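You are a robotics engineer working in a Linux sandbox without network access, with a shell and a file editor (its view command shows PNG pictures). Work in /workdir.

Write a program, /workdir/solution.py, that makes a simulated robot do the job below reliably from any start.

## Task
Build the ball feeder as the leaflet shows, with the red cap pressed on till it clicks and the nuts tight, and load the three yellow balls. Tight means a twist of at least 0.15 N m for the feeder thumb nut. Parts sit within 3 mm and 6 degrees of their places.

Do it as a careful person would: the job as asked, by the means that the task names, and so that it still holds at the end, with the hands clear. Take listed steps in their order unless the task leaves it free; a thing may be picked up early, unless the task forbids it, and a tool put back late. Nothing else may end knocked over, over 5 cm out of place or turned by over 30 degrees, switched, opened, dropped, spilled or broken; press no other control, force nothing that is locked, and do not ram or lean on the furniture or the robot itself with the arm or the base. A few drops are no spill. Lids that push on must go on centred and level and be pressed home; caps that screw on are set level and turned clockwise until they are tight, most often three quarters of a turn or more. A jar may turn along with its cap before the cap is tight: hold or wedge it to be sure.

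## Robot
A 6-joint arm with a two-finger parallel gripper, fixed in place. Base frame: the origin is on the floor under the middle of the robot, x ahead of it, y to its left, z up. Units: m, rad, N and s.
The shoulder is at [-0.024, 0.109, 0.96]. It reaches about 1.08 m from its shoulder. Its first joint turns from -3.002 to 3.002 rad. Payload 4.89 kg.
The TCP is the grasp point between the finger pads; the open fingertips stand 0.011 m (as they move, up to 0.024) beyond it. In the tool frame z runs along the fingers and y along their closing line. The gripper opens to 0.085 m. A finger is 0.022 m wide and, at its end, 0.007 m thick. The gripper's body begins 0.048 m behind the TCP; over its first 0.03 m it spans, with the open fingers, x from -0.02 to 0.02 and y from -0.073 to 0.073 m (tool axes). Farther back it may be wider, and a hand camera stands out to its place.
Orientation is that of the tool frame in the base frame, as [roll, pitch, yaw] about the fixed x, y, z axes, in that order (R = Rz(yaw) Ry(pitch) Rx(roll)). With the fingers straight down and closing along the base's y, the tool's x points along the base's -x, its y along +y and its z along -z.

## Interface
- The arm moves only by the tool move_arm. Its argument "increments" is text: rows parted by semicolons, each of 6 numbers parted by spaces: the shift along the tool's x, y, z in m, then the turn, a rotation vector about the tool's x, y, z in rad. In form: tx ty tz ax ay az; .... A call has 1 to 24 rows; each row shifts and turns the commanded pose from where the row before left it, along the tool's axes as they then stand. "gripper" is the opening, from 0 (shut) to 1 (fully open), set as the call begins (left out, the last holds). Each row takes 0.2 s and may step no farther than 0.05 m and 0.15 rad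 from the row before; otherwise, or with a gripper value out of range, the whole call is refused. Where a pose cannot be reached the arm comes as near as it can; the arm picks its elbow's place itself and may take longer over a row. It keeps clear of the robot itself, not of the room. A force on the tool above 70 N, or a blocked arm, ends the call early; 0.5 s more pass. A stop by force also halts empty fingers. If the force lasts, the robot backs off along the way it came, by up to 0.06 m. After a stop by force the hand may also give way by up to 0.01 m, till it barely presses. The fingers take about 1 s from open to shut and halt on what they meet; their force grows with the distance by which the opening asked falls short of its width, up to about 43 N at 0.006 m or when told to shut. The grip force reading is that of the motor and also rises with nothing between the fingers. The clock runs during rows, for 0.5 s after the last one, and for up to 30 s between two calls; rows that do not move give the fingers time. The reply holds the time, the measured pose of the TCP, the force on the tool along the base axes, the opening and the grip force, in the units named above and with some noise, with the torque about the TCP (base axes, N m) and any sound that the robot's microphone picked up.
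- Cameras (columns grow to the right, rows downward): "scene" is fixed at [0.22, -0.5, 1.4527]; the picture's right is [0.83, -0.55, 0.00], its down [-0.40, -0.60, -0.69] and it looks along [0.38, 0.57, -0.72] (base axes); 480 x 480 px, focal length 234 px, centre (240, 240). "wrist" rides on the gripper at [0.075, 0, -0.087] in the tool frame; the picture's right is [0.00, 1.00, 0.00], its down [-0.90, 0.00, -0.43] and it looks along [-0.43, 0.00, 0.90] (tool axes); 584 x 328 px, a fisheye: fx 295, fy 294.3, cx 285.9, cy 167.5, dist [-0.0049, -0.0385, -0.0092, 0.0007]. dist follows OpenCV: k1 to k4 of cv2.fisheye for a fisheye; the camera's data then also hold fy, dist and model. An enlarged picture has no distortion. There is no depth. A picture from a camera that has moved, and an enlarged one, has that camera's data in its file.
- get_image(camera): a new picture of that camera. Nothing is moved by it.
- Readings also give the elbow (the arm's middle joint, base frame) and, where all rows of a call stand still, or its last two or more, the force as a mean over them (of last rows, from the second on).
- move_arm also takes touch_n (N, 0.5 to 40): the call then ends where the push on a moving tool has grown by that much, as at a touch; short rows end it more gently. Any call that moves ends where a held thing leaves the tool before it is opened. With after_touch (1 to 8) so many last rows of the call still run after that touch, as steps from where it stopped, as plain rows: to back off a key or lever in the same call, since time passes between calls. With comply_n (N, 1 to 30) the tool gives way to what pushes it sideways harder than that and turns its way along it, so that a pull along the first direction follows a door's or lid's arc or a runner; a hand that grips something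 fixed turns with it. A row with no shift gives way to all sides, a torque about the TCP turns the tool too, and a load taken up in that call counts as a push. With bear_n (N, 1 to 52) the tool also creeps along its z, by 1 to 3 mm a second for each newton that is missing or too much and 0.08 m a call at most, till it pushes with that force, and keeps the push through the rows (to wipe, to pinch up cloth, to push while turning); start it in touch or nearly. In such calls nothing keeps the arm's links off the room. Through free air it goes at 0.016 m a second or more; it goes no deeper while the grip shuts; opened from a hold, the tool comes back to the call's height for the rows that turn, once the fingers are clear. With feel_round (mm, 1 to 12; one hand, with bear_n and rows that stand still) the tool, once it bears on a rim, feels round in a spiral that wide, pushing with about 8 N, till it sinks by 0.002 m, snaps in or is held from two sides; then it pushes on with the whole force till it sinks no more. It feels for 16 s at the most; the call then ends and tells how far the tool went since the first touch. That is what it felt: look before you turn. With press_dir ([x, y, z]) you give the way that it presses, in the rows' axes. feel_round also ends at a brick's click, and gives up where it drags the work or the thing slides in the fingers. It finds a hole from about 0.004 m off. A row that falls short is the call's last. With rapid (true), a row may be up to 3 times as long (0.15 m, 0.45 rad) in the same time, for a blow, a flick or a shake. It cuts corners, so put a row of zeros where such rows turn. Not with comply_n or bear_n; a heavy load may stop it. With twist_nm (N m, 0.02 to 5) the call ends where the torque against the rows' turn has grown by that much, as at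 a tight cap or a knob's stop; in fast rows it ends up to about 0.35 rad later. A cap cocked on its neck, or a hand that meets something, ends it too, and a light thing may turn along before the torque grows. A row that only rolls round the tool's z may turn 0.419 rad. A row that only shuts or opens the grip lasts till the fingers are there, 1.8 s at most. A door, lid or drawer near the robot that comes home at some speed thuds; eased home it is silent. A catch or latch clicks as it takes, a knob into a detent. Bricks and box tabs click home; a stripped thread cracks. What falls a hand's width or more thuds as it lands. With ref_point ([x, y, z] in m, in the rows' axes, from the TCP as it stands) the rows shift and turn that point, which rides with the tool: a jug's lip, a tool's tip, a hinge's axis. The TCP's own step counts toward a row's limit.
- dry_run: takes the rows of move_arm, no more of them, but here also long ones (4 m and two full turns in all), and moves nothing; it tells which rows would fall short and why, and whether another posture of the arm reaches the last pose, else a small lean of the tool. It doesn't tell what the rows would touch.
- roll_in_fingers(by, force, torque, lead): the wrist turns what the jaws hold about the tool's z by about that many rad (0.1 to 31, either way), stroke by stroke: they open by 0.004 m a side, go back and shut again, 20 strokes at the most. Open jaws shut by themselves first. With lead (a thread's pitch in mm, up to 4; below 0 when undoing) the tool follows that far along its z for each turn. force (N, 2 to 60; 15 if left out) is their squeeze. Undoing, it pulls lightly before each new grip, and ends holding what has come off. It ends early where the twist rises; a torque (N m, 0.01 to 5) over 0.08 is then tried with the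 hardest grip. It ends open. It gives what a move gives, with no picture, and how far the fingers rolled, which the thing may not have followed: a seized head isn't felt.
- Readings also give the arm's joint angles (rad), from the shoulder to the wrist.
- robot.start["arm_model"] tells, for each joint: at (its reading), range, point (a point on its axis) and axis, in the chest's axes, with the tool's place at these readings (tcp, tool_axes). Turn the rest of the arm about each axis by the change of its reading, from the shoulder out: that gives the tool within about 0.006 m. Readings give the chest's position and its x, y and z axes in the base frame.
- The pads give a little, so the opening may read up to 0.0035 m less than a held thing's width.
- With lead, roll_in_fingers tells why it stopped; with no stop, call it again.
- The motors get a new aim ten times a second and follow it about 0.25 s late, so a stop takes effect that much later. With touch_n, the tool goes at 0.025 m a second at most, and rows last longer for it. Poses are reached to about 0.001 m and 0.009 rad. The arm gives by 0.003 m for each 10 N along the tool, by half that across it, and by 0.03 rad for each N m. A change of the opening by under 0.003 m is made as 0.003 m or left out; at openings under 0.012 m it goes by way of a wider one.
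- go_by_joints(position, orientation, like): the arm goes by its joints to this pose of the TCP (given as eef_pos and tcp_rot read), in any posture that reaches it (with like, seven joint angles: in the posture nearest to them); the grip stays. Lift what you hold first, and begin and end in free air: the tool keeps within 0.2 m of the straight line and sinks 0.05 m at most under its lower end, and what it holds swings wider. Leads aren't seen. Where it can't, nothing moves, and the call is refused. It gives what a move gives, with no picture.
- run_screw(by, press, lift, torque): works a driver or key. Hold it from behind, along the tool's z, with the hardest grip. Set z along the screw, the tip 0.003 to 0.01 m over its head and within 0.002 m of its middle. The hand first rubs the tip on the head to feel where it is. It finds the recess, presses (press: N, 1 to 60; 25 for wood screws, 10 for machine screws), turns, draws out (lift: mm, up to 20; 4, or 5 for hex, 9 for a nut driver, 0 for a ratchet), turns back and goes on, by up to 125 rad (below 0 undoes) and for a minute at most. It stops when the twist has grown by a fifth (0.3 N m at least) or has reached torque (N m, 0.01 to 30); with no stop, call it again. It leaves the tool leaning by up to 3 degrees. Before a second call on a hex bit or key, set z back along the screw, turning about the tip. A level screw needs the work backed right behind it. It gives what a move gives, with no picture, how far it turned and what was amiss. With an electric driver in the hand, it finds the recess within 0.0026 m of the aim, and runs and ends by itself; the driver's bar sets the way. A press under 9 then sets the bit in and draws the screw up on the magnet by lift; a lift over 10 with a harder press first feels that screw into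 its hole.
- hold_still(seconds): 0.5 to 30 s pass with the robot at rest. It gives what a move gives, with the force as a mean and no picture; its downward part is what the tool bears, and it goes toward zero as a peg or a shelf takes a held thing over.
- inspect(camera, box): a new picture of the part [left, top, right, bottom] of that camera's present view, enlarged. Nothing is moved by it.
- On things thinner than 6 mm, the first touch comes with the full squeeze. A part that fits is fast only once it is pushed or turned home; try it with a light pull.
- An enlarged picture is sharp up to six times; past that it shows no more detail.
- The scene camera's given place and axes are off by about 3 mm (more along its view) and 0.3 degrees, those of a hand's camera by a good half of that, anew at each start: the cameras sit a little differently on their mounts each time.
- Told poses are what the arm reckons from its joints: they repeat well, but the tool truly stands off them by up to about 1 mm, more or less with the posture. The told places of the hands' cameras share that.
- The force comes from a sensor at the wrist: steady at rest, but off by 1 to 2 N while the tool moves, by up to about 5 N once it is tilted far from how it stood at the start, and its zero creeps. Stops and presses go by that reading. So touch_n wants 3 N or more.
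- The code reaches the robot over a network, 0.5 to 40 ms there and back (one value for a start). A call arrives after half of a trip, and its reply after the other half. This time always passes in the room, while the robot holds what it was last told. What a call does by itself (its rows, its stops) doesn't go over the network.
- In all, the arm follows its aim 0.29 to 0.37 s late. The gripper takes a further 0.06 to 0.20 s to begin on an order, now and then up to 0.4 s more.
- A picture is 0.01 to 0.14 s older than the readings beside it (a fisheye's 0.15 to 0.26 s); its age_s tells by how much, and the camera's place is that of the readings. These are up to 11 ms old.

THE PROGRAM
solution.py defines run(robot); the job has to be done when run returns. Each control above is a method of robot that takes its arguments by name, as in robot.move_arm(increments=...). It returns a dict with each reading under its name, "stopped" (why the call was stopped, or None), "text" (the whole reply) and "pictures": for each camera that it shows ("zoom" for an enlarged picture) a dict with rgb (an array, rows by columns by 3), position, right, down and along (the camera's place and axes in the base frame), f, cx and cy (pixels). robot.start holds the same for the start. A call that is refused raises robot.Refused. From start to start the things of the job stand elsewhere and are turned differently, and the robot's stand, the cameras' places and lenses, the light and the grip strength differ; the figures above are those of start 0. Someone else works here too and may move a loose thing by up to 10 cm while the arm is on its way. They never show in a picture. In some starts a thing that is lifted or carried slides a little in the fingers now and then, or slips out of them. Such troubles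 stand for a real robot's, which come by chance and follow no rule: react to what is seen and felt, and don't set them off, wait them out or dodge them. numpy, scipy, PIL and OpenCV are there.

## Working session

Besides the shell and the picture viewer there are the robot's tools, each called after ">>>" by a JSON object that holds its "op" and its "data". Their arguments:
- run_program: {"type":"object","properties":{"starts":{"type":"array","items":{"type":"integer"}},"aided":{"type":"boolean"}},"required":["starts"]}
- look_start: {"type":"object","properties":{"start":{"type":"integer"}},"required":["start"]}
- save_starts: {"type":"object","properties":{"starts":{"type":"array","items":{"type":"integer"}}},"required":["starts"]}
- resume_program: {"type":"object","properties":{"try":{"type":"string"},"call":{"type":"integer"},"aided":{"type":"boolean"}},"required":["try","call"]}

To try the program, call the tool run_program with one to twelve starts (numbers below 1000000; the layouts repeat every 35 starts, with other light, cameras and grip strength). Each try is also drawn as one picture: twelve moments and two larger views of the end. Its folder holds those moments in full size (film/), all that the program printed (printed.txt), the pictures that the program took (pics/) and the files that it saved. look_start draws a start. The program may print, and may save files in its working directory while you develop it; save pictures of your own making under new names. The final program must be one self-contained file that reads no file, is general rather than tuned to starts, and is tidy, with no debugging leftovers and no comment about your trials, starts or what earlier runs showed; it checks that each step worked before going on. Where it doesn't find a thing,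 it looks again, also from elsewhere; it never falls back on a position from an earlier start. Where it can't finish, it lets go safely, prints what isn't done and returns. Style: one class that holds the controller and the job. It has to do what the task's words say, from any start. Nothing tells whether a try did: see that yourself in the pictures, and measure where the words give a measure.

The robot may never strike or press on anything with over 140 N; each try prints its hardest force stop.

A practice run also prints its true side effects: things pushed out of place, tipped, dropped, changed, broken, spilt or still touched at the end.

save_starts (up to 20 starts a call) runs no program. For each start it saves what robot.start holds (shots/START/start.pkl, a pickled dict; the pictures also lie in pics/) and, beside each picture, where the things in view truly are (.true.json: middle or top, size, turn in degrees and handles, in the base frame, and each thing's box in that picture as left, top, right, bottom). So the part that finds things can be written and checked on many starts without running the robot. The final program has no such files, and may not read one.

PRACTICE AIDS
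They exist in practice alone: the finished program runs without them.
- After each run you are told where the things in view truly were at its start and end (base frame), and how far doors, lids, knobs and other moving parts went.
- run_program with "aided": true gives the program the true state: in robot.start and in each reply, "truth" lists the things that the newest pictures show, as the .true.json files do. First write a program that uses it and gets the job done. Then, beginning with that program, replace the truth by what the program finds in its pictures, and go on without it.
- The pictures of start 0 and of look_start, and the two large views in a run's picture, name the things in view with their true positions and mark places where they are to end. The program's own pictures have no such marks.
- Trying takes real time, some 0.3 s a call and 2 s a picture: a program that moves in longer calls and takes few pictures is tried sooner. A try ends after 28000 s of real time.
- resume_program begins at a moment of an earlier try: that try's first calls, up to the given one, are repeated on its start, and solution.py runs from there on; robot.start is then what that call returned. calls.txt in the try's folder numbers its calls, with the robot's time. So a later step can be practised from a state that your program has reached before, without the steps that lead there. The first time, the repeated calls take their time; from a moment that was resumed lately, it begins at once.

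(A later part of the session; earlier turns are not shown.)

View /workdir/runs/025_start29/pics/000_scene.png

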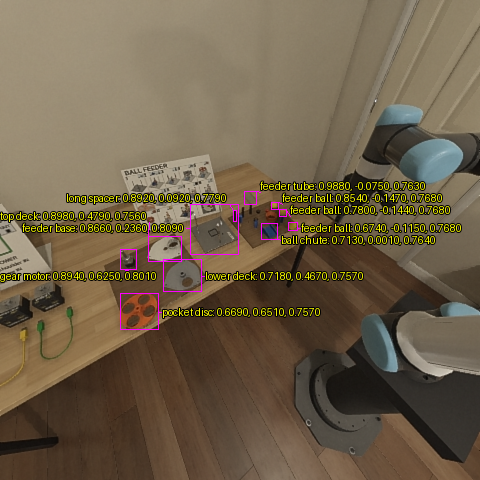

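```bash
cd /workdir; cat src/a_head.py src/b_arm.py
```

```text
"""Builds the ball feeder as its leaflet shows and loads it with the three yellow balls.

Every part has a solid model. Parts are spotted by colour and outline in the hand camera's
pictures and located by fitting the model's edges. Poses are 4 x 4 matrices in the base frame.
"""
import collections
import contextlib
import itertools
import math
from types import SimpleNamespace as Record

import cv2
import numpy as np
from scipy import ndimage
from scipy.spatial.transform import Rotation

MM = 0.001
UP = np.array([0.0, 0.0, 1.0])
DOWN = np.diag([-1.0, 1.0, -1.0, 1.0])      # the tool's orientation with the fingers straight down
BENCH_HEIGHT = 0.74     # nominal; measured on the feeder's base
BOARD = 0.008           # thickness of the boards that hold the parts


def shift(x=0.0, y=0.0, z=0.0):
    pose = np.eye(4)
    pose[:3, 3] = x, y, z
    return pose


def turn(x=0.0, y=0.0, z=0.0):
    """The pose that turns by this rotation vector."""
    pose = np.eye(4)
    pose[:3, :3] = cv2.Rodrigues(np.array([x, y, z], float))[0]
    return pose


def turn_of(pose):
    return Rotation.from_matrix(pose[:3, :3]).as_rotvec()


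def placed(pose, point):
    """The same orientation at another point."""
    pose = pose.copy()
    pose[:3, 3] = point
    return pose


def apply(pose, points):
    return points @ pose[:3, :3].T + pose[:3, 3]


def unit(vectors):
    return vectors / np.maximum(np.linalg.norm(vectors, axis=-1, keepdims=True), 1e-12)


def ramp(values, low, high):
    return np.clip((values - low) / (high - low), 0, 1)


def tilt_of(pose):
    return math.acos(min(1.0, max(-1.0, pose[2, 2])))


inverse = np.linalg.inv
norm = np.linalg.norm


def prism(outline, *levels, role='solid', sideways=False):
    """A convex piece in mm: the hull of circles (x, y, r), widened at each level (z, by).

    Its role is 'solid', 'hole', 'paint' or, if it is brass, 'inlay'.
    A sideways piece has its outline in y, z and runs along x.
    """
    return Record(outline=np.array(outline, float) * MM, levels=np.array(levels, float) * MM,
                  role=role, axes=[2, 0, 1] if sideways else [0, 1, 2])


def lathe(*levels, at=(0, 0), role='solid'):
    return prism([(*at, 0)], *levels, role=role)


def bore(radius, low, high, at=(0, 0)):
    return lathe((low, radius), (high, radius), at=at, role='hole')


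def box(x, y):
    return [(x, y, 0), (-x, y, 0), (-x, -y, 0), (x, -y, 0)]


RODS = [(37.0, 64.09), (-74.0, 0.0), (37.0, -64.09)]
DECK = [prism([(0, 0, 68)] + [(*rod, 10) for rod in RODS], (0, 0), (5, 0))]
DECK_HOLES = [bore(3.4, 0, 5, rod) for rod in RODS]
MOTOR_BODY = [(s * a, t * b, 0) for s in (1, -1) for t in (1, -1) for a, b in ((17.5, 13.9), (13.9, 17.5))]
CHUTE_WALL = [(31, 0, 0), (31, 32, 0), (-13, 25.5, 0), (-31, 15, 0), (-31, 0, 0)]
CHUTE_FLOOR = [(31, 0, 0), (31, 16, 0), (-31, 3, 0), (-31, 0, 0)]
LABEL = [(x, y, 0) for x in (-87.9, -31.95) for y in (-70.5, -61.4)]

# name: colour, number of turns about z that look alike (0: round), whether both ends are alike, pieces
SHAPES = {
    'base': ('grey', 1, False, [
        prism(box(94.05, 87.43), (0, 0.7), (12, 0)), prism(LABEL, (12, 0), role='paint'),
        prism(box(21.2, 21.2), (12, 0), (17, 0)), prism(box(18.2, 18.2), (12, 0), (17, 0), role='hole'),
        *[lathe((12, 3), (20.5, 3), (22, 1.9), at=(x, -36)) for x in (-32, 32)],
        *[lathe((12, 2.95), (136.5, 2.95), (138, 2), at=rod) for rod in RODS]]),
    'chute': ('blue', 1, False, [
        prism(CHUTE_FLOOR, (-21.7, 0), (21.7, 0), sideways=True),
        *[prism(CHUTE_WALL, (x, 0), (x + 3.05, 0), sideways=True) for x in (-24.75, 21.7)],
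        *[lathe((0, 7.5), (6, 7.5), at=(x, 17)) for x in (-32, 32)],
        *[bore(3.4, 0, 6, (x, 17)) for x in (-32, 32)]]),
    'motor': ('neutral', 4, False, [
        prism(MOTOR_BODY, (0, 0), (8, 0), (32, 0), (40, 0)), lathe((40, 16), (56, 16), (57, 15)),
        prism(box(2.8, 2.8), (57, 1.2), (98, 1.2), (100, 0)), lathe((100, 2.6), (106.5, 2.4))]),
    'long spacer': ('black', 0, True, [lathe((0, 7.5), (62, 7.5)), bore(3.4, 0, 62)]),
    'lower deck': ('grey', 1, False, [
        *DECK, *DECK_HOLES, bore(22.5, 0, 5, (0, -40)), lathe((5, 12), (19, 12)), bore(6.3, 0, 19)]),
    'pocket disc': ('orange', 4, False, [
        lathe((0, 65), (8, 65)), *[bore(22, 0, 8, at) for at in ((40, 0), (0, 40), (-40, 0), (0, -40))],
        lathe((8, 12), (18, 12)), prism(box(4.15, 4.15), (0, 0), (18, 0), role='hole')]),
    'cap': ('red', 0, False, [lathe((0, 8.5), (8, 8.5), (11.5, 8.5), (13, 7)), bore(2.8, 0, 7)]),
    'short spacer': ('blue', 0, True, [lathe((0, 7.5), (42, 7.5)), bore(3.4, 0, 42)]),
    'top deck': ('grey', 1, False, [
        *DECK, *DECK_HOLES, bore(10.4, 0, 5), lathe((5, 28), (17, 28), at=(40, 0)),
        lathe((5, 24.7), (17, 26), at=(40, 0), role='hole'), bore(21.4, 0, 5, (40, 0))]),
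    'nut': ('black and brass', 0, False, [
        lathe((0, 8), (4, 8)), lathe((4, 11.5), (15.3, 11.5), (16, 10.9)), bore(3.4, 0, 16),
        lathe((16, 4.9), role='inlay'), lathe((0, 4.9), role='inlay')]),
    'tube': ('clear', 0, True, [lathe((0, 24.2), (80, 24.2)), bore(21.2, 0, 80)]),
    'collar': ('orange', 0, False, [
        lathe((0, 27.5), (10, 27.5), (26, 29.5)), bore(24.6, 0, 8),
        lathe((8, 21.4), (10, 21.4), (26, 27.9), role='hole')]),
    'ball': ('yellow', 0, True, [
        lathe(*[(20 - 20 * math.cos(a), 20 * math.sin(a)) for a in np.linspace(0, math.pi, 13)])]),
    'ball ring': ('black and brass', 0, True, [lathe((0, 11), (3, 11)), bore(7.5, 0, 3)]),
}

VIVID = ('blue', 'red', 'orange', 'yellow')
JAW_PLAY = 0.010        # by how much the open fingers clear a part
BALL_SQUEEZE = 0.0025   # the balls are hollow and crack in a full grip
NUT_RUN = 0.006         # how far above its seat a nut meets the thread
NUT_TORQUE = 0.25
LEANS = [0] + [s * a for a in (8, 16, 24, 35, 45, 55, 90, 125, 135, 145) for s in (1, -1)] + [180]
ANY = range(0, 360, 15)
ACROSS = np.arange(-6.75, 7, 0.5)[:, None] * MM * UP    # a line across the face of a small part
# name: where the fingertips go (mm, part frame), the heights between which the pads can bear, the width there,
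# and the headings of the jaws (degrees; 0 closes along y)
GRIPS = {
    'chute': ((0, 20, 14), (0, 30), 49.5, (90, 270)),
    'motor': ((0, 0, 62), (57, 98), 8, (0, 90, 180, 270)),
    'long spacer': ((0, 0, 51), (0, 62), 15, ANY),
    'lower deck': ((0, 0, 7), (5, 19), 24, ANY),
    'pocket disc': ((0, 0, 9.8), (10, 18), 24, ANY),
    'cap': ((0, 0, 2), (2, 11.5), 17, ANY),
    'short spacer': ((0, 0, 25), (0, 42), 15, ANY),
    'top deck': ((40, 0, 7), (7, 17), 56, (60, 75, 90, 105, 120, 240, 255, 270, 285, 300)),
    'nut': ((0, 0, 4), (4, 15.3), 23.5, ANY),
    'tube': ((0, 0, 52), (0, 80), 48.4, ANY),
    'collar': ((0, 0, 10), (18, 26), 59, ANY),
    'ball': ((0, 0, 15), (17, 22), 40, ANY),
}


def step(name, x, y, z, lead_in, on='base', drop=0, steepest=1.0):
    """A part's seat (mm, in the frame of the base), how far above it the part first engages, the part
    that centres it, how far above the seat the fingers have to let go, and how far the hand may lean."""
    return Record(name=name, seat=shift(x * MM, y * MM, z * MM), lead_in=lead_in * MM, on=on, drop=drop * MM,
                  steepest=steepest)


STEPS = [
    step('chute', 0, -53, 12, 10),
    step('motor', 0, 0, 12, 5),
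    *[step('long spacer', *rod, 12, 126, drop=7) for rod in RODS],
    step('lower deck', 0, 0, 74, 64),
    step('pocket disc', 0, 0, 93, 26, on='motor'),
    step('cap', 0, 0, 111.5, 7, on='motor'),
    *[step('short spacer', *rod, 79, 59) for rod in RODS],
    step('top deck', 0, 0, 121, 17),
    *[step('nut', *rod, 126, 12, steepest=0.02) for rod in RODS],
    step('tube', 40, 0, 126, 12),
    step('collar', 40, 0, 196.3, 10, on='tube'),
    *[step('ball', 40, 0, z, 225 - z, on='tube', drop=212 - z) for z in (79, 119, 159)],
]



class FeederJob:
    """The arm's controller, the hand camera's vision and the steps of the leaflet."""

    def __init__(self, robot):
        self.robot = robot
        self.parts = {name: self.model(name, *shape) for name, shape in SHAPES.items()}
        self.held = None                    # the part in the fingers, with its pose in the tool frame
        self.sounds = ''                    # all that the microphone has picked up
        self.note(robot.start)
        self.order = self.tool              # the commanded pose, which the rows start from
        self.lens = robot.start['pictures']['wrist']
        self.eye = inverse(self.tool) @ self.camera_pose(self.lens)
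        self.mount = np.eye(4)              # the camera's true place, relative to its told one
        axis, shoulder = np.array(robot.start['arm_model']['point'][:2]) + robot.start['chest position']
        self.shoulder = np.r_[axis[:2], shoulder[2]]
        self.bench = BENCH_HEIGHT
        self.wood = None
        self.built = []                     # the base and all that is seated on it
        self.loose = []                     # parts seen lying about
        self.clutter = np.zeros((0, 3))     # whatever else stands on the bench: x, y, height
        self.boards = []                    # strips along the boards' edges: a corner and two sides
        self.bumps = np.zeros((0, 3))       # points where the fingers met something unseen
        self.visited = []                   # the places that parts were taken from
        self.strays = set()                 # the names of parts that may lie on the feeder itself
        self.base_lost = False
        self.delivered = False              # whether the present step's part may be on its seat
        self.doubts = []                    # places where a part was spotted but not confirmed

    # ------------------------------------------------------------------ moving the arm

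    def note(self, reply):
        """Takes over the readings of a reply; tells whether its call ran to the end."""
        self.reply = reply
        self.tool = shift(*reply['eef_pos'])
        self.tool[:3, :3] = Rotation.from_euler('xyz', reply['tcp_rot']).as_matrix()
        self.opening = reply['opening']
        self.sounds += str(reply.get('heard', ''))
        return not reply.get('stopped')

    def send(self, rows, **options):
        """Runs the rows; raises if the held part is lost, else tells whether they all ran."""
        for first in range(0, len(rows), 24):
            text = '; '.join(' '.join(f'{value:.6f}' for value in row) for row in rows[first:first + 24])
            finished = self.note(self.robot.move_arm(increments=text, **options))
            gone = 'left the tool' in (self.reply['stopped'] or '')
            if self.held and (not finished or self.opening < self.held.width - 0.0065):
                self.note(self.robot.hold_still(seconds=1.0))
            if self.held and (self.opening < 0.003 or gone and self.held.part.name == 'ball'):
                self.lose()
            if not finished:
                return False
        return True

    def lose(self):
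        """Notes that the held part has fallen, and about where to look for it."""
        lost, self.held = self.held_thing(), None
        self.strays.add(lost.part.name)
        self.loose.append(Record(part=lost.part, score=2.4, view=None,
                                 pose=placed(lost.pose, np.r_[lost.pose[:2, 3], self.bench])))
        raise RuntimeError(f'the {lost.part.name} slipped out of the fingers')

    def wrist(self, pose):
        """For this pose of the tool: the first and last joint's angles and the wrist's three knuckles."""
        centre = pose[:3, 3] - 0.242 * pose[:3, 2]
        x, y, _ = centre - self.shoulder
        first = math.atan2(y, x) - math.asin(min(1.0, 0.1333 / math.hypot(x, y)))
        side = np.array([-math.sin(first), math.cos(first), 0.0])
        axis = unit(np.cross(pose[:3, 2], side))
        last = math.atan2(-axis @ pose[:3, 1], axis @ pose[:3, 0]) - math.pi
        return first, math.remainder(last, math.tau), [centre, centre - 0.1 * axis, centre - 0.1 * axis - 0.1333 * side]

    def reachable(self, pose):
        _, last, knuckles = self.wrist(pose)
        return abs(last) < 2.85 and 0.2 < norm(knuckles[2] - self.shoulder) < 0.803 and pose[2, 2] < -0.5

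    def coordinates(self, pose):
        """A pose as position, lean from the vertical and heading, the heading within the wrist's range."""
        across = np.cross(-UP, pose[:3, 2])
        lean = unit(across) * math.acos(min(1.0, -pose[2, 2]))
        first = self.wrist(pose)[0]
        heading = first + math.remainder(turn_of(turn(*-lean) @ pose @ DOWN)[2] - first, math.tau)
        return np.r_[pose[:3, 3], lean[:2], heading]

    @staticmethod
    def pose_at(coordinates):
        return shift(*coordinates[:3]) @ turn(*coordinates[3:5]) @ turn(z=coordinates[5]) @ DOWN

    def between(self, start, end, stride):
        """Evenly spaced poses after the start, up to the end."""
        start, end = self.coordinates(start), self.coordinates(end)
        change = end - start
        count = max(1, math.ceil(norm(change[:3]) / stride), math.ceil((norm(change[3:5]) + abs(change[5])) / 0.14))
        return [self.pose_at(c) for c in np.linspace(start, end, count + 1)[1:]]

    def move(self, *poses, stride=0.04, settle=0, **options):
        """Goes straight from pose to pose; tells whether it got there."""
        path = [self.order]
        for pose in poses:
            path += self.between(path[-1], pose, stride)
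        changes = [inverse(before) @ after for before, after in zip(path, path[1:])]
        finished = False
        try:
            finished = self.send([np.r_[c[:3, 3], turn_of(c)] for c in changes] + [np.zeros(6)] * settle, **options)
        finally:
            self.order = path[-1] if finished else self.nearest_on(path)
        return finished

    def nearest_on(self, path):
        """Where along the path the tool has come to stand."""
        marks = np.array([self.coordinates(pose) for pose in path])
        marks = np.vstack([np.linspace(a, b, 200) for a, b in zip(marks, marks[1:])])
        nearest = marks[norm((marks - self.coordinates(self.tool)) * [1, 1, 1, 0.1, 0.1, 0.1], axis=1).argmin()]
        pose = self.pose_at(nearest)
        return pose if norm((pose - self.tool)[:3, 3]) < 0.003 else self.tool

    def align(self, goal, point, tolerance=0.45 * MM):
        """Trims the command until this point of the tool stands over where it does at the goal.

        The arm follows in steps of about a millimetre, so the best of a few tries is kept.
        """
        tries = []
        for _ in range(4):
            miss = apply(goal, point) - apply(self.tool, point)
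            twist = turn_of(goal @ inverse(self.tool))
            twist *= norm(twist) > 0.0085
            miss *= [1, 1, abs(miss[2]) > MM]
            tries.append((norm(miss) + 0.1 * norm(twist), self.order))
            if tries[-1][0] < tolerance or len(tries) == 4:
                break
            self.move(placed(turn(*0.7 * twist) @ self.order, self.order[:3, 3] + miss * (0.9 if norm(miss) > MM else 0.5)))
        error, order = min(tries, key=lambda one: one[0])
        if error < tries[-1][0] - 0.1 * MM:
            self.move(order)
        self.order = goal

    def set_jaws(self, width):
        self.send([np.zeros(6)] * 2, gripper=min(1.0, width / 0.085))

    @staticmethod
    def raised(pose, by):
        return shift(z=by) @ pose

    def travel(self, goal, jaws=None, wary=0.0):
        """Goes to the goal over everything in between, and by feel for the wary last stretch down.

        A part is carried no higher than need be.
        """
        width, points = max(self.opening, jaws or 0), self.obstacles()
        floor = self.headroom() if norm((goal - self.tool)[:2, 3]) > 0.06 else self.bench + 0.03
        path, heights = [self.order] + self.between(self.order, goal, 0.03), []
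        for pose in path:
            if self.held:
                pose = self.raised(pose, min(self.order[2, 3], goal[2, 3]) - pose[2, 3])
            pose = self.raised(pose, max(0.0, floor - self.lowest(pose, width)))
            while self.gap(pose, width, points, self.held) < (0.022 if self.held else 0.01) and pose[2, 3] < self.bench + 0.4:
                pose = self.raised(pose, 0.015)
            heights.append(pose[2, 3])
        heights = ndimage.maximum_filter1d(heights, 3)
        heights[[0, -1]] = np.maximum(heights[[0, -1]], [self.order[2, 3], goal[2, 3]])
        heights = np.minimum(np.maximum.accumulate(heights), np.maximum.accumulate(heights[::-1])[::-1])
        path = [self.raised(pose, height - pose[2, 3]) for pose, height in zip(path, heights)]
        options = {} if jaws is None else {'gripper': min(1.0, jaws / 0.085)}
        wary = min(wary, heights[-1] - goal[2, 3])
        arrived = heights[0] < self.order[2, 3] + MM or self.move(path[0], stride=0.025)
        arrived = arrived and self.move(*path[1:], self.raised(goal, wary), settle=0 if wary else 2, **options)
        if arrived and wary and not self.move(goal, stride=0.005, settle=2, touch_n=5):
            self.note_bump()
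            arrived = False
        if not arrived:
            raise RuntimeError('the arm was stopped on its way')

    def headroom(self):
        """The height for an empty hand to travel at, or one that takes a load over any part whose place isn't known."""
        unknown = (collections.Counter(step.name for step in STEPS[len(self.built):])
                   - collections.Counter(t.part.name for t in self.loose if t.score > 2.75))
        return self.bench + (0.03 + max([0.03] + [self.parts[name].height for name in unknown]) if self.held else 0.16)

    def rise(self):
        """Goes straight up to the height for travelling."""
        self.move(self.raised(self.order, max(0.0, self.headroom() - self.lowest(self.order, self.opening))),
                  stride=0.015, settle=2)

    def note_bump(self):
        """Notes that one of the fingertips has met something unseen."""
        y, z = self.opening / 2 + 0.004, self.fingertip(self.opening)
        self.bumps = np.vstack([self.bumps, apply(self.tool, np.array([(0, y, z), (0, -y, z)]))])

    # ------------------------------------------------------------------ room for the hand

    @staticmethod
    def fingertip(width):
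        """How far the fingertips stand beyond the TCP at this opening."""
        return math.sqrt(0.0575 ** 2 - (width / 2 - 0.0055) ** 2) - 0.033

    def hand(self, width, play=0.0):
        """The half of the hand with y above zero, as boxes of low and high corner in the tool frame.

        With play, the fingers take up all the room from this width to that much more.
        """
        y, out, z = width / 2 / MM, (width + play) / 2 / MM, self.fingertip(width) / MM
        return MM * np.array([
            [(-11, y, z - 18), (11, out + 8, z)], [(-11, y, z - 37), (11, out + 14, z - 18)],
            [(-15, y, -48), (15, out + 26, z - 37)], [(-20, 0, -98), (20, max(64, out + 31), -48)],
            [(-38, 0, -200), (38, 38, -98)], [(-53, 0, -130), (0, 30, -81)],
            [(68, 0, -115), (102, 14, -74)], [(0, 0, -135), (102, 20, -98)]])

    def lowest(self, pose, width):
        """The height of the lowest point of the hand and of what it holds."""
        boxes = self.hand(width)
        rise = pose[2, :3] * [1, -np.sign(pose[2, 1]), 1]
        height = pose[2, 3] + np.minimum(boxes[:, 0] * rise, boxes[:, 1] * rise).sum(1).min()
        if self.held:
            height = min(height, apply(pose @ self.held.pose, self.held.part.cloud)[:, 2].min())
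        return height

    def gap(self, pose, width, points, load=None, play=0.0):
        """The least distance of the points from the hand, the wrist and a load in the fingers."""
        knuckles = self.wrist(pose)[2]
        gap = min(knuckle[2] for knuckle in knuckles) - 0.06 - self.bench - BOARD
        local = apply(inverse(pose), points)
        for knuckle in knuckles:
            high = points[points[:, 2] > knuckle[2] - 0.09]
            gap = min(gap, norm(high - knuckle, axis=1).min(initial=1) - 0.06)
        local = local[(abs(local[:, :2]) < 0.15).all(1)]
        near = local[local[:, 2] < 0.05]
        near[:, 1] = abs(near[:, 1])
        for low, high in self.hand(width, play):
            gap = min(gap, norm(np.maximum(0, np.maximum(low - near, near - high)), axis=1).min(initial=1))
        if load:
            inner = apply(inverse(load.pose), local)
            gap = min(gap, np.maximum(norm(inner[:, :2], axis=1) - load.part.radius,
                                      abs(inner[:, 2] - load.part.height / 2) - load.part.height / 2).min(initial=1))
        return gap

    def obstacles(self, without=None):
        """Points on all that is known to stand on the bench."""
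        points = [apply(t.pose, t.part.cloud) for t in self.built + self.loose if t is not without]
        for level in (0.004, 0.013, 0.022, *np.arange(0.04, 0.25, 0.02)):
            feet = self.clutter[self.clutter[:, 2] >= level]
            points.append(np.c_[feet[:, :2], np.full(len(feet), self.bench + level)])
        return np.vstack(points + [self.bumps])
```

```bash
cd /workdir; cat src/e_job.py
```

```text
    # ------------------------------------------------------------------ planning a grip

    def holds(self, part, lying):
        """Poses of the tool on a part, relative to its grip's site, each with the width between the fingers, the
        line that the pads bear on and a cost.

        Leaning fingers may take a round part off centre, and one that lies can also be taken by its two faces.
        """
        site, band, width, _ = GRIPS[part.name]
        site, width = site[2] * MM, width * MM
        line = (np.arange(band[0] + 0.25, band[1], 0.5)[:, None] * MM - site) * UP
        for lean in np.radians(LEANS):
            attitude = DOWN @ turn(y=lean)
            tip = 0.011 * (UP + attitude[:3, 2])
            corners = tip[2] + 0.011 * np.array([1, -1]) * attitude[2, 0]
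            if abs(lean) < math.pi / 2:
                tip[2] -= min(0.0, corners.min())
            else:
                tip[2] -= max(0.0, site + corners.max() - part.height + 1.5 * MM)
            way, span = (UP, 0.021) if lying else (np.array([np.sign(attitude[0, 2]), 0, 0]), 0.009)
            for off in np.arange(0, span, 0.002) if 0.5 < abs(lean) < 2.6 and not part.folds else (0.0,):
                yield placed(attitude, tip - off * way) @ shift(z=-self.fingertip(width)), width, line, 10 * off
        if lying and not part.folds and part.height < 0.07:
            for roll in (math.pi / 2, -math.pi / 2):
                across = shift(z=part.height / 2 - site) @ turn(y=math.pi / 2) @ turn(z=roll)
                yield across @ shift(z=0.006 - self.fingertip(part.height)), part.height, apply(across, ACROSS), 0.3

    def grips(self, thing):
        """Ways to take the thing from above: each with the thing's pose, spun if it is round, and the tool's on it."""
        part, pose = thing.part, thing.pose
        site, _, _, headings = GRIPS[part.name]
        if part.name == 'ball':
            pose = shift(*self.middle(thing) - part.centre)
        elif not part.folds and 0.02 < tilt_of(pose) < 3.12:
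            pose = pose @ turn(z=math.atan2(pose[2, 1], pose[2, 0]))
        ends = [pose] + [pose @ shift(z=part.height) @ turn(y=math.pi)] * part.reversible
        holds = list(self.holds(part, abs(pose[2, 2]) < 0.7))
        for end in (end for end in ends if end[2, 2] > -0.3 or not part.reversible):
            for heading, (hold, width, line, cost) in itertools.product(np.radians(headings), holds):
                spin, frame = turn(z=heading), shift(*np.array(site) * MM)
                spun, frame = (end, frame @ spin) if part.folds else (end @ spin, frame)
                if (spun @ frame @ hold)[2, 2] < -0.55:
                    yield Record(pose=spun, tool=frame @ hold, width=width, line=apply(frame, line), cost=cost,
                                 give=0.0045)

    def pinches(self, thing):
        """Rough grips from any side, in which a small thing turns until it sits between the fingers."""
        middle, body = self.middle(thing), apply(thing.pose, thing.part.skin)
        line = apply(inverse(thing.pose), middle + ACROSS)
        for heading, lean in itertools.product(np.radians(ANY), np.radians(LEANS[:13])):
            tool = placed(turn(z=heading) @ DOWN @ turn(y=lean), middle)
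            width = np.ptp(body @ tool[:3, 1])
            if width < 0.07:
                tool = inverse(thing.pose) @ tool @ shift(z=0.008 - self.fingertip(width))
                yield Record(pose=thing.pose, tool=tool, width=width, line=line, cost=10 * width, give=width - 0.01)

    def firmness(self, grip, tool):
        """How well the pads bear on the part with the tool at this pose, from 0 to 1."""
        x, _, z = apply(inverse(tool) @ grip.pose, grip.line).T
        return min(1.0, ((abs(x) < 0.0105) & (z < self.fingertip(grip.width))).sum() / min(len(x), 20))

    def strain(self, tool, width, play, points):
        """What it costs to come down to this pose of the tool and leave it; infinite if it can't be done."""
        way = [tool, tool @ shift(z=-0.03), self.raised(tool @ shift(z=-0.03), 0.06)]
        high = self.raised(tool, max(0.0, self.bench + 0.24 - tool[2, 3]))
        gap = min(self.gap(tool, width, points, play=play), 0.03)
        if gap < 1.5 * MM or not all(self.reachable(pose) for pose in way + [high]):
            return math.inf
        gap = min(gap, *(self.gap(pose, width + play, points) for pose in way[1:]))
        if gap < 1.5 * MM:
            return math.inf
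        return 3 * max(0.0, 1 - gap / 0.008) ** 2 + 0.3 * (1 - gap / 0.03) + 0.05 * abs(self.wrist(tool)[1])

    def takes(self, thing, grips, snug=False):
        """Those of the grips that can be made on the thing where it lies, the easiest first.

        If snug, the fingers may also open less and come down off centre, to get into a tight place.
        """
        middle, points = self.middle(thing), self.obstacles(without=thing)
        points = points[norm(points - middle, axis=1) < 0.4]
        own = apply(thing.pose, thing.part.cloud)
        floor = apply(thing.pose, thing.part.skin)[:, 2].min() - thing.part.pitch / 2
        if floor > self.bench + 0.05:
            floor = points[(norm(points[:, :2] - middle[:2], axis=1) < 0.008) & (points[:, 2] < middle[2]), 2].max(initial=floor)
        heading = self.coordinates(self.tool)[5]
        styles = [(0.0, JAW_PLAY, 0.0)] + [(aside, 0.0055, 1 + 100 * abs(aside)) for aside in (0, 0.006, -0.006)] * snug
        found = []
        for grip, (aside, play, cost) in itertools.product(grips, styles):
            take = grip.pose @ grip.tool @ shift(x=aside)
            slant = tilt_of(take @ DOWN)
            if cost and slant > 0.65:
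                continue
            soles = apply(take, np.array([(x * high[0], side * y, high[2]) for low, high in self.hand(grip.width, play)[:3]
                                          for x in (-1, -0.5, 0, 0.5, 1) for y in (low[1], high[1]) for side in (1, -1)]))
            lift = max(0.0, (np.maximum(self.ground(soles), floor) + 1.5 * MM - soles[:, 2]).max())
            take = self.raised(take, lift)
            firmness = self.firmness(grip, take)
            if (firmness < 0.45 or self.lowest(take, grip.width + play) < self.bench + MM
                    or self.gap(take, grip.width + play, own) < 0.5 * MM):
                continue
            cost += (grip.cost + self.strain(take, grip.width, play, points) + 2 * slant ** 2 + slant + 20 * lift
                     + 3 * (1 - firmness) + 0.03 * abs(self.coordinates(take)[5] - heading))
            if cost < math.inf:
                found.append(Record(**{**vars(grip), 'tool': inverse(grip.pose) @ take, 'play': play, 'cost': cost}))
        return sorted(found, key=lambda grip: grip.cost)

    def plan(self, thing, grips, targets, steepest=1.0):
        """The best of the grips to take the thing to one of the target poses, or None."""
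        points = self.obstacles(without=thing)
        points = points[norm(points - targets[0][:3, 3], axis=1) < 0.4]
        targets = np.array(targets)
        floors = [apply(target, thing.part.cloud)[:, 2].min() + MM / 2 for target in targets]
        askew = abs(np.sin(2 * np.arccos(np.clip(targets[:, 2, 2], -1, 1))))
        best, strains = Record(cost=math.inf), {}
        for grip in grips:
            puts = targets @ grip.tool
            slants = np.arccos(np.clip(-puts[:, 2, 2], -1, 1))
            costs = grip.cost + 2 * slants ** 2 + askew / 2
            for k in np.flatnonzero((costs < best.cost) & (slants <= steepest)):
                key = tuple(puts[k].round(3).ravel())
                if key not in strains:
                    clear = self.lowest(puts[k], grip.width + JAW_PLAY) > floors[k]
                    strains[key] = self.strain(puts[k], grip.width, JAW_PLAY, points) if clear else math.inf
                if costs[k] + strains[key] < best.cost:
                    swing = abs(self.coordinates(puts[k])[5] - self.coordinates(grip.pose @ grip.tool)[5])
                    best = min(best, Record(cost=costs[k] + strains[key] + 0.03 * swing, grip=grip, target=targets[k]),
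                               key=lambda option: option.cost)
        return best if best.cost < math.inf else None

    # ------------------------------------------------------------------ taking and letting go

    def confirm(self, thing):
        """Trims the thing's pose in a picture from close by; raises if it doesn't show there.

        Where that has happened before and the thing was plainly found again, the close view is merely a poor one.
        """
        view, seen = self.picture_of(thing), Record(part=thing.part, pose=thing.pose)
        self.fit([seen], [view], [0.002, 0.002, 2e-5, 1e-3, 1e-3, 0.03], behind=self.built)
        if self.likeness(view, seen, self.built) > thing.part.proof and norm(self.middle(seen) - self.middle(thing)) < 0.004:
            thing.pose = seen.pose
        elif not self.doubted(thing) or thing.likeness < thing.part.proof + 0.6:
            self.doubts.append((thing.part.name, self.middle(thing)))
            raise RuntimeError(f'the {thing.part.name} does not show where it was')

    def take(self, thing, grip):
        """Grips the thing and lifts it."""
        name, jaws = thing.part.name, grip.width + grip.play
        thing.pose = grip.pose
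        depth = self.fingertip(grip.width) - apply(inverse(grip.tool), thing.part.cloud)[:, 2].min()
        back = shift(z=-depth - 0.015)
        self.travel(thing.pose @ grip.tool @ back, jaws, wary=0.05)
        self.confirm(thing)
        grip.pose, goal = thing.pose, thing.pose @ grip.tool
        if norm((goal @ back - self.order)[:3, 3]) > MM:
            self.move(goal @ back)
        self.align(goal @ back, self.fingertip(grip.width) * UP, 0.8 * MM)
        self.move(goal @ shift(z=-0.014), *self.between(goal @ shift(z=-0.014), goal, 0.0025), stride=0.005, touch_n=4)
        if (inverse(self.tool) @ goal)[2, 3] > 0.003:
            if self.firmness(grip, self.tool @ shift(z=-MM)) < 0.45:
                self.note_bump()
                self.move(goal @ back, stride=0.01)
                raise RuntimeError(f'a finger met something beside the {name}')
            self.move(self.order @ shift(z=-MM))
        self.set_jaws(grip.width - BALL_SQUEEZE if name == 'ball' else 0)
        if not -grip.give < self.opening - grip.width < 0.003:
            self.set_jaws(jaws)
            self.move(goal @ back, stride=0.01)
            raise RuntimeError(f'the fingers did not close on the {name}')
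        self.loose = [t for t in self.loose if t is not thing]
        self.held = Record(part=thing.part, pose=inverse(self.tool) @ thing.pose, width=grip.width,
                           origin=thing.pose, taken=self.order)
        self.bumps = self.bumps[:0]
        self.visited.append(self.middle(thing)[:2])
        self.move(self.raised(self.order, 0.025), stride=0.006)
        self.rise()
        self.look_in_hand()

    def look_in_hand(self, wary=False):
        """Finds how the part sits in the fingers now; tells whether it could be made out.

        One picture tells little of distance, so the part is first taken to be where it was, then to have
        slid up or down, and only then to have swung as well.
        """
        view = self.picture_of(self.held_thing())
        start, view.held = view.held, None
        if start.part.name == 'ball':
            return self.painted(view, start) > 0.4 or self.lose()
        axes = turn(z=math.atan2(-self.tool[0, 1], self.tool[1, 1]))
        pads = self.tool @ shift(z=self.fingertip(self.held.width) - 0.008)
        slides = np.arange(-0.003, apply(start.pose, start.part.cloud)[:, 2].max() - pads[2, 3] + 0.008, 0.003)
        swings = [side * angle for angle in (0.04, 0.12, 0.2, 0.3, 0.42, 0.55, 0.7, 0.9) for side in (1, -1)]
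        tight, loose = [1e-4, 7e-4, 2.5e-4, 0.003, 0.003, 0.03], [0.002, 7e-4, 0.002, 0.005, 0.1, 0.03]
        best = Record(score=-1)
        for doubt, slack, changes in ((0.0, loose if wary else tight, [(0, 0)]), (0.1, tight, itertools.product(slides, [0])),
                                      (0.25, loose, itertools.product(slides[1::2], swings))):
            for slide, swing in changes:
                trial = Record(part=start.part, pose=self.raised(pads @ turn(y=swing) @ inverse(pads) @ start.pose, -slide))
                share = self.fit([trial], [view], slack, axes=axes)
                shown = [self.in_frame(view, apply(t.pose, t.part.cloud)).mean() for t in (start, trial)]
                trial.likeness = self.likeness(view, trial) - max(0.0, shown[0] - shown[1])
                trial.score = trial.likeness + share / 2 - doubt - abs(swing) / 2
                best = max(best, trial, key=lambda option: option.score)
            if best.score > 2.4:
                break
        if best.likeness > start.part.proof:
            self.held.pose = inverse(self.tool) @ best.pose
        return best.likeness > start.part.proof

    def let_go(self):
        """Opens the fingers a little and draws them back from the part, and up clear of the feeder."""
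        held, self.held = self.held, None
        depth = self.fingertip(held.width) - apply(held.pose, held.part.cloud)[:, 2].min()
        self.set_jaws(held.width + JAW_PLAY)
        back = self.order @ shift(z=-depth - 0.015)
        self.move(back, self.raised(back, max(0.0, self.bench + 0.15 - self.lowest(back, self.opening))), stride=0.015, settle=2)

    def lower(self, goal, beyond, feel=True, force=7):
        """Takes the held part straight down to the goal, and beyond it till it bears, feeling round where it catches.

        Tells how far it stays above the goal.
        """
        left, spirals = math.inf, 2 * feel
        home = 0.0015 if self.held.part.size > 0.11 else 0.003      # a plate that hangs on one rod is nearly down
        for _ in range(8):
            heights = [self.order[2, 3] - goal[2, 3]]
            while heights[-1] > -beyond or len(heights) < 2:
                heights.append(heights[-1] - (0.005 if 0.009 < heights[-1] < heights[0] - 0.02 else 0.0016))
            self.move(*[self.raised(goal, height) for height in heights[1:]], touch_n=force)
            before, left = left, self.tool[2, 3] - goal[2, 3]
            if left < home or before - left < 0.001 and not spirals:
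                break
            if before - left < 0.001:
                self.send([np.zeros(6)] * 2, bear_n=6, feel_round=3, press_dir=(-self.tool[2, :3]).round(4).tolist())
                self.order, spirals = self.tool, spirals - 1
                goal = placed(goal, np.r_[self.tool[:2, 3], goal[2, 3]])
        return left

    def set_down(self, pose, feel=False):
        """Puts the held part down on the bench, at this pose or on whatever is under it."""
        self.travel(self.raised(pose, 0.05) @ inverse(self.held.pose))
        before = self.held.pose
        self.look_in_hand()
        goal = pose @ inverse(self.held.pose)
        if not self.reachable(goal):
            goal = pose @ inverse(before)
        self.move(self.raised(goal, 0.03), stride=0.005, touch_n=4)
        self.align(self.raised(goal, 0.03), self.held.pose[:3, 3], 0.8 * MM)
        self.lower(goal, 0.004, feel, 4)
        thing = self.held_thing()
        self.let_go()
        thing.score, thing.view = 3.0, None
        self.loose.append(thing)
        return thing

    # ------------------------------------------------------------------ parts that lie awkwardly

    def free_spot(self, near):
        """A point on the bench with plain, empty wood all round it."""
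        known = np.array([self.middle(t)[:2] for t in self.built[:1] + [t for t in self.loose if t.score > 2.9]] + self.visited)
        spread = cv2.convexHull(np.float32(known))
        options = []
        for place in self.visited[5:6] + [near, known.mean(0)]:
            view = self.scan(place, 0.55)
            scale = self.coarse_scale(view)
            light, foreign = self.coarse(view.light, scale), self.coarse(view.foreign, scale)
            rough = ndimage.maximum_filter(ndimage.gaussian_gradient_magnitude(light, 1.5) * 25 + foreign, 41,
                                           mode='constant', cval=9)
            points = self.obstacles()
            for row, column in np.argwhere(rough[::8, ::8] < 1) * 8:
                spot = self.on_plane(view, np.array([column, row]) / scale, self.bench)
                if cv2.pointPolygonTest(spread, tuple(spot[:2]), True) > -0.02:
                    room = (norm(points[:, :2] - spot[:2], axis=1) - 0.6 * (points[:, 2] - self.bench)).min()
                    far = max(0.0, abs(norm((spot - self.shoulder)[:2]) - 0.6) - 0.1)
                    options.append((rough[row, column] + 12 * max(0.0, 0.09 - room) + 5 * far, tuple(spot)))
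            if min(options, default=[9])[0] < 0.6:
                break
        if not options:
            raise RuntimeError('there is no free place on the bench')
        return np.array(min(options)[1])

    def plan_move(self, thing, spot):
        """A plan that stands the thing up at the spot, or else lays it on its side or its head there, or None.

        A squat part may be let go at a slant, from which it drops into the stance by itself.
        """
        part, grips = thing.part, self.takes(thing, self.grips(thing), snug=True)
        slants = (0.0, 0.35, -0.35) if part.height < 2 * part.radius and not part.folds else (0.0,)
        for tilts in [(0.0,)] if part.folds else [(0.0,), (math.pi / 2, -math.pi / 2), (math.pi,)]:
            targets = [placed(turn(z=a) @ turn(y=tilt + slant), spot) @ shift(*-part.centre)
                       for slant in slants for tilt in tilts for a in np.radians(ANY)]
            plan = self.plan(thing, grips, [self.grounded(part, pose) for pose in targets])
            if plan:
                return plan
        targets = [self.grounded(part, placed(turn(z=a) @ thing.pose, spot)) for a in np.radians(ANY)]
        return self.plan(thing, self.takes(thing, self.pinches(thing), snug=True), targets)

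    def grounded(self, part, pose):
        """The part's pose, raised or lowered till it touches the bench."""
        return self.raised(pose, self.bench - apply(pose, part.skin)[:, 2].min())

    def blocker(self, thing, spot):
        """The loose part that keeps the fingers from moving the thing to the spot, or None."""
        loose, self.loose = self.loose, [t for t in self.loose if t.part.name not in GRIPS]
        plan = self.plan_move(thing, spot)
        self.loose = loose
        if plan:
            take, width = plan.grip.pose @ plan.grip.tool, plan.grip.width + plan.grip.play
            return min((t for t in loose if t is not thing and t.part.name in GRIPS), default=None,
                       key=lambda t: self.gap(take, width, apply(t.pose, t.part.cloud)))

    def make_ready(self, thing):
        """Makes a thing easier to take: moves it, or what hems it in, to a free spot. Tells where it is then."""
        name, place = thing.part.name, self.middle(thing)
        spot = self.free_spot(place)
        for depth in range(3):
            thing = self.find(thing.part.name, self.middle(thing))
            plan = self.plan_move(thing, spot)
            if plan:
                self.take(thing, plan.grip)
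                moved = self.set_down(plan.target)
                return place if depth else self.middle(moved)
            thing = self.blocker(thing, spot)
            if not thing:
                break
        raise RuntimeError(f'the fingers can not get at the {name}')

    # ------------------------------------------------------------------ the steps of the leaflet

    def seat(self, step):
        """The pose in which the step's part belongs, centred on what carries it."""
        base = self.built[0].pose
        seat = base @ step.seat
        if step.on != 'base':
            carrier = next(t for t in self.built if t.part.name == step.on)
            yaw = math.remainder(turn_of(inverse(base) @ carrier.pose)[2], math.pi / 2) if carrier.part.folds else 0
            top = apply(carrier.pose, carrier.part.height * UP)
            seat = placed(seat @ turn(z=yaw), np.r_[top[:2], seat[2, 3]])
        return seat

    def check_base(self):
        """Follows the base in a picture from where the hand is; raises if it is no longer about there."""
        view = self.picture_of(*self.built)
        group = [Record(part=t.part, pose=t.pose) for t in self.built]
        if self.fit(group, [view], [0.002, 0.002, 0.0002, 1e-4, 1e-4, 0.02], (12, 7, 4, 2.5, 2)) < 0.4:
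            self.base_lost = True
            raise RuntimeError('the base is no longer where it was')
        self.built = group

    def fetch(self, step):
        """Takes the step's part in a grip that can put it on its seat; returns its turn about the seat's axis."""
        part = self.parts[step.name]
        spins = [turn(z=a) for a in np.arange(0, math.tau - 0.01, math.tau / (part.folds or 24))]
        place = None
        for _ in range(5):
            thing = self.find(step.name, place)
            seat = self.raised(self.seat(step), step.drop)
            plan = self.plan(thing, self.takes(thing, self.grips(thing)), [seat @ spin for spin in spins], step.steepest)
            if plan:
                self.take(thing, plan.grip)
                return inverse(seat) @ plan.target
            place = self.make_ready(thing)
        raise RuntimeError(f'the {step.name} can not be taken the right way')

    def insert(self, step, spin):
        """Brings the held part down onto its seat."""
        above = max(step.lead_in + 0.012, self.bench + 0.15 - self.seat(step)[2, 3])
        for attempt in range(4):
            self.travel(self.raised(self.seat(step) @ spin, above) @ inverse(self.held.pose))
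            self.delivered = step.name != 'nut'
            if not self.look_in_hand(wary=attempt % 2):
                raise RuntimeError(f'the {step.name} has turned in the fingers')
            self.check_base()
            goal = self.seat(step) @ spin @ inverse(self.held.pose)
            if not self.reachable(goal) or step.name == 'nut' and tilt_of(goal @ DOWN) > 0.05:
                raise RuntimeError(f'the {step.name} has turned in the fingers')
            start = self.raised(goal, step.lead_in + 0.004)
            if self.move(self.raised(goal, above), start, stride=0.005, touch_n=5):
                self.align(start, self.held.pose[:3, 3])
                if step.name == 'nut':
                    if self.lower(self.raised(goal, NUT_RUN), 0.005, force=4) < 0.003 and self.screw(goal):
                        return
                elif -0.004 < self.lower(self.raised(goal, step.drop), 0.005 * (not step.drop)) < 0.003:
                    return
            self.move(placed(self.order, np.r_[self.order[:2, 3], goal[2, 3] + above]), stride=0.008)
        raise RuntimeError(f'the {step.name} does not go onto its seat')

    def screw(self, goal):
        """Runs the held nut down its thread; tells whether it came tight on its seat, else takes it off again."""
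        held, self.held = self.held, None
        rolled, run = 0.0, NUT_RUN / MM * math.tau
        for _ in range(8):
            if self.tool[2, 3] < goal[2, 3] - MM:
                self.move(self.raised(self.order, 0.003), settle=2)
            turns = (self.tool[2, 3] - goal[2, 3]) / MM + 1.5
            torque = NUT_TORQUE if rolled < 1.3 * run else 0.8 * NUT_TORQUE       # weak fingers slip on a tight nut
            self.note(self.robot.roll_in_fingers(by=min(31.0, turns * math.tau), lead=1.0, torque=torque, force=15))
            self.order, rolled = self.tool, rolled + abs(self.reply.get('fingers rolled', 0))
            if 'torque asked' in (self.reply['stopped'] or ''):
                if rolled > 0.85 * run or self.tool[2, 3] < goal[2, 3] + 0.0033:
                    self.held = held
                    return True
                break
        for _ in range(3):
            if self.opening > held.width + 0.003:
                self.note(self.robot.roll_in_fingers(by=-min(31.0, rolled + 6), lead=-1.0, force=15))
        self.order = self.tool
        self.set_jaws(0)
        self.held = held
        return False

    def seated(self, step):
        """Looks whether the step's part sits on its seat; returns it as it sits, or None."""
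        thing = Record(part=self.parts[step.name], pose=self.seat(step))
        slack = [0.002, 0.002, 0.0002, 0.005, 0.005, 0.04]
        for slant in (0.0, 0.0) if step.name == 'ball' else (None, 0.3, 0.7):
            if slant is not None:
                self.aim(self.middle(thing), 0.25, slant, 0.5, thing, inward=0.22 * bool(slant))
            trial = Record(part=thing.part, pose=thing.pose)
            view = self.picture_of(trial)
            share = self.fit([trial], [view], slack, behind=self.built)
            if step.name == 'ball':
                below = Record(part=thing.part, pose=self.raised(thing.pose, -thing.part.height))
                shows = self.painted(view, trial, self.built) > 0.65 and (
                    self.built[-1].part.name != 'ball' or share > self.fit([below], [view], slack, behind=self.built[:-1]))
            else:
                shows = share > 0.3 and self.likeness(view, trial, self.built) > thing.part.proof + 0.1
            if shows and norm(self.middle(trial) - self.middle(thing)) < 0.004:
                return trial

    def press_home(self, step):
        """Presses on the seated cap with the shut fingertips until it clicks."""
        top = apply(self.seat(step), self.parts[step.name].height * UP)
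        goal = self.pose_at(np.r_[top + self.fingertip(0) * UP, 0, 0, self.coordinates(self.tool)[5]])
        self.travel(self.raised(goal, 0.03), 0.0)
        self.move(self.raised(goal, 0.003), stride=0.01)
        home = False
        for depth in np.arange(0.009, 0.024, 0.003):
            self.move(self.raised(goal, -depth), stride=0.002, settle=2)
            home = 'snap' in self.sounds or 'click' in self.sounds
            if home or self.reply['force'][2] > 36:
                home = home or self.tool[2, 3] < goal[2, 3] + MM
                break
        self.move(self.raised(goal, 0.04), stride=0.008, settle=2, gripper=0.4)
        if not home:
            raise RuntimeError('the cap does not click')

    def fit_part(self, step):
        """Does one step of the leaflet."""
        if not (self.delivered and self.seated(step)):
            self.sounds, self.delivered = '', False
            self.insert(step, self.fetch(step))
            self.delivered = True
            self.let_go()
        if step.name == 'cap':
            self.press_home(step)
        thing = self.seated(step)
        if not thing:
            raise RuntimeError(f'the {step.name} is not to be seen on its seat')
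        self.built.append(thing)
        self.delivered = False

    def recover(self):
        """After a mishap: gets clear, puts back what the hand still holds and finds the base again if need be."""
        self.rise()
        if self.held:
            pose, self.delivered = self.held.origin, False
            if tilt_of(inverse(self.held.taken) @ pose @ inverse(self.held.pose)) > 0.2:
                pose = self.grounded(self.held.part, self.held.taken @ self.held.pose)
            self.set_down(pose, feel=True)
        if self.base_lost:
            self.find_base()
            self.base_lost = False

    def build(self):
        """Works through the steps, and tries each again after a mishap."""
        mishaps = 0
        while len(self.built) <= len(STEPS):
            try:
                if mishaps:
                    self.recover()
                self.fit_part(STEPS[len(self.built) - 1])
                mishaps = 0
            except (RuntimeError, self.robot.Refused) as mishap:
                mishaps += 1
                if mishaps > 7:
                    raise
                print(f'Trying again: {mishap}.')

    def run(self):
        try:
            self.move(self.raised(self.order, max(0.0, self.bench + 0.35 - self.tool[2, 3])))
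            self.find_base()
            for y in (-0.28, 0.0, 0.28):
                self.scan(self.middle(self.built[0]) + [0.02, y, 0], 0.6)
            self.build()
            print('The feeder is built and loaded.')
        except (RuntimeError, self.robot.Refused) as mishap:
            left = ', '.join(step.name for step in STEPS[max(0, len(self.built) - 1):])
            print(f'Giving up: {mishap}. Not fitted: {left}.')
            self.base_lost = False
            with contextlib.suppress(RuntimeError, self.robot.Refused):
                self.recover()


def run(robot):
    FeederJob(robot).run()
```

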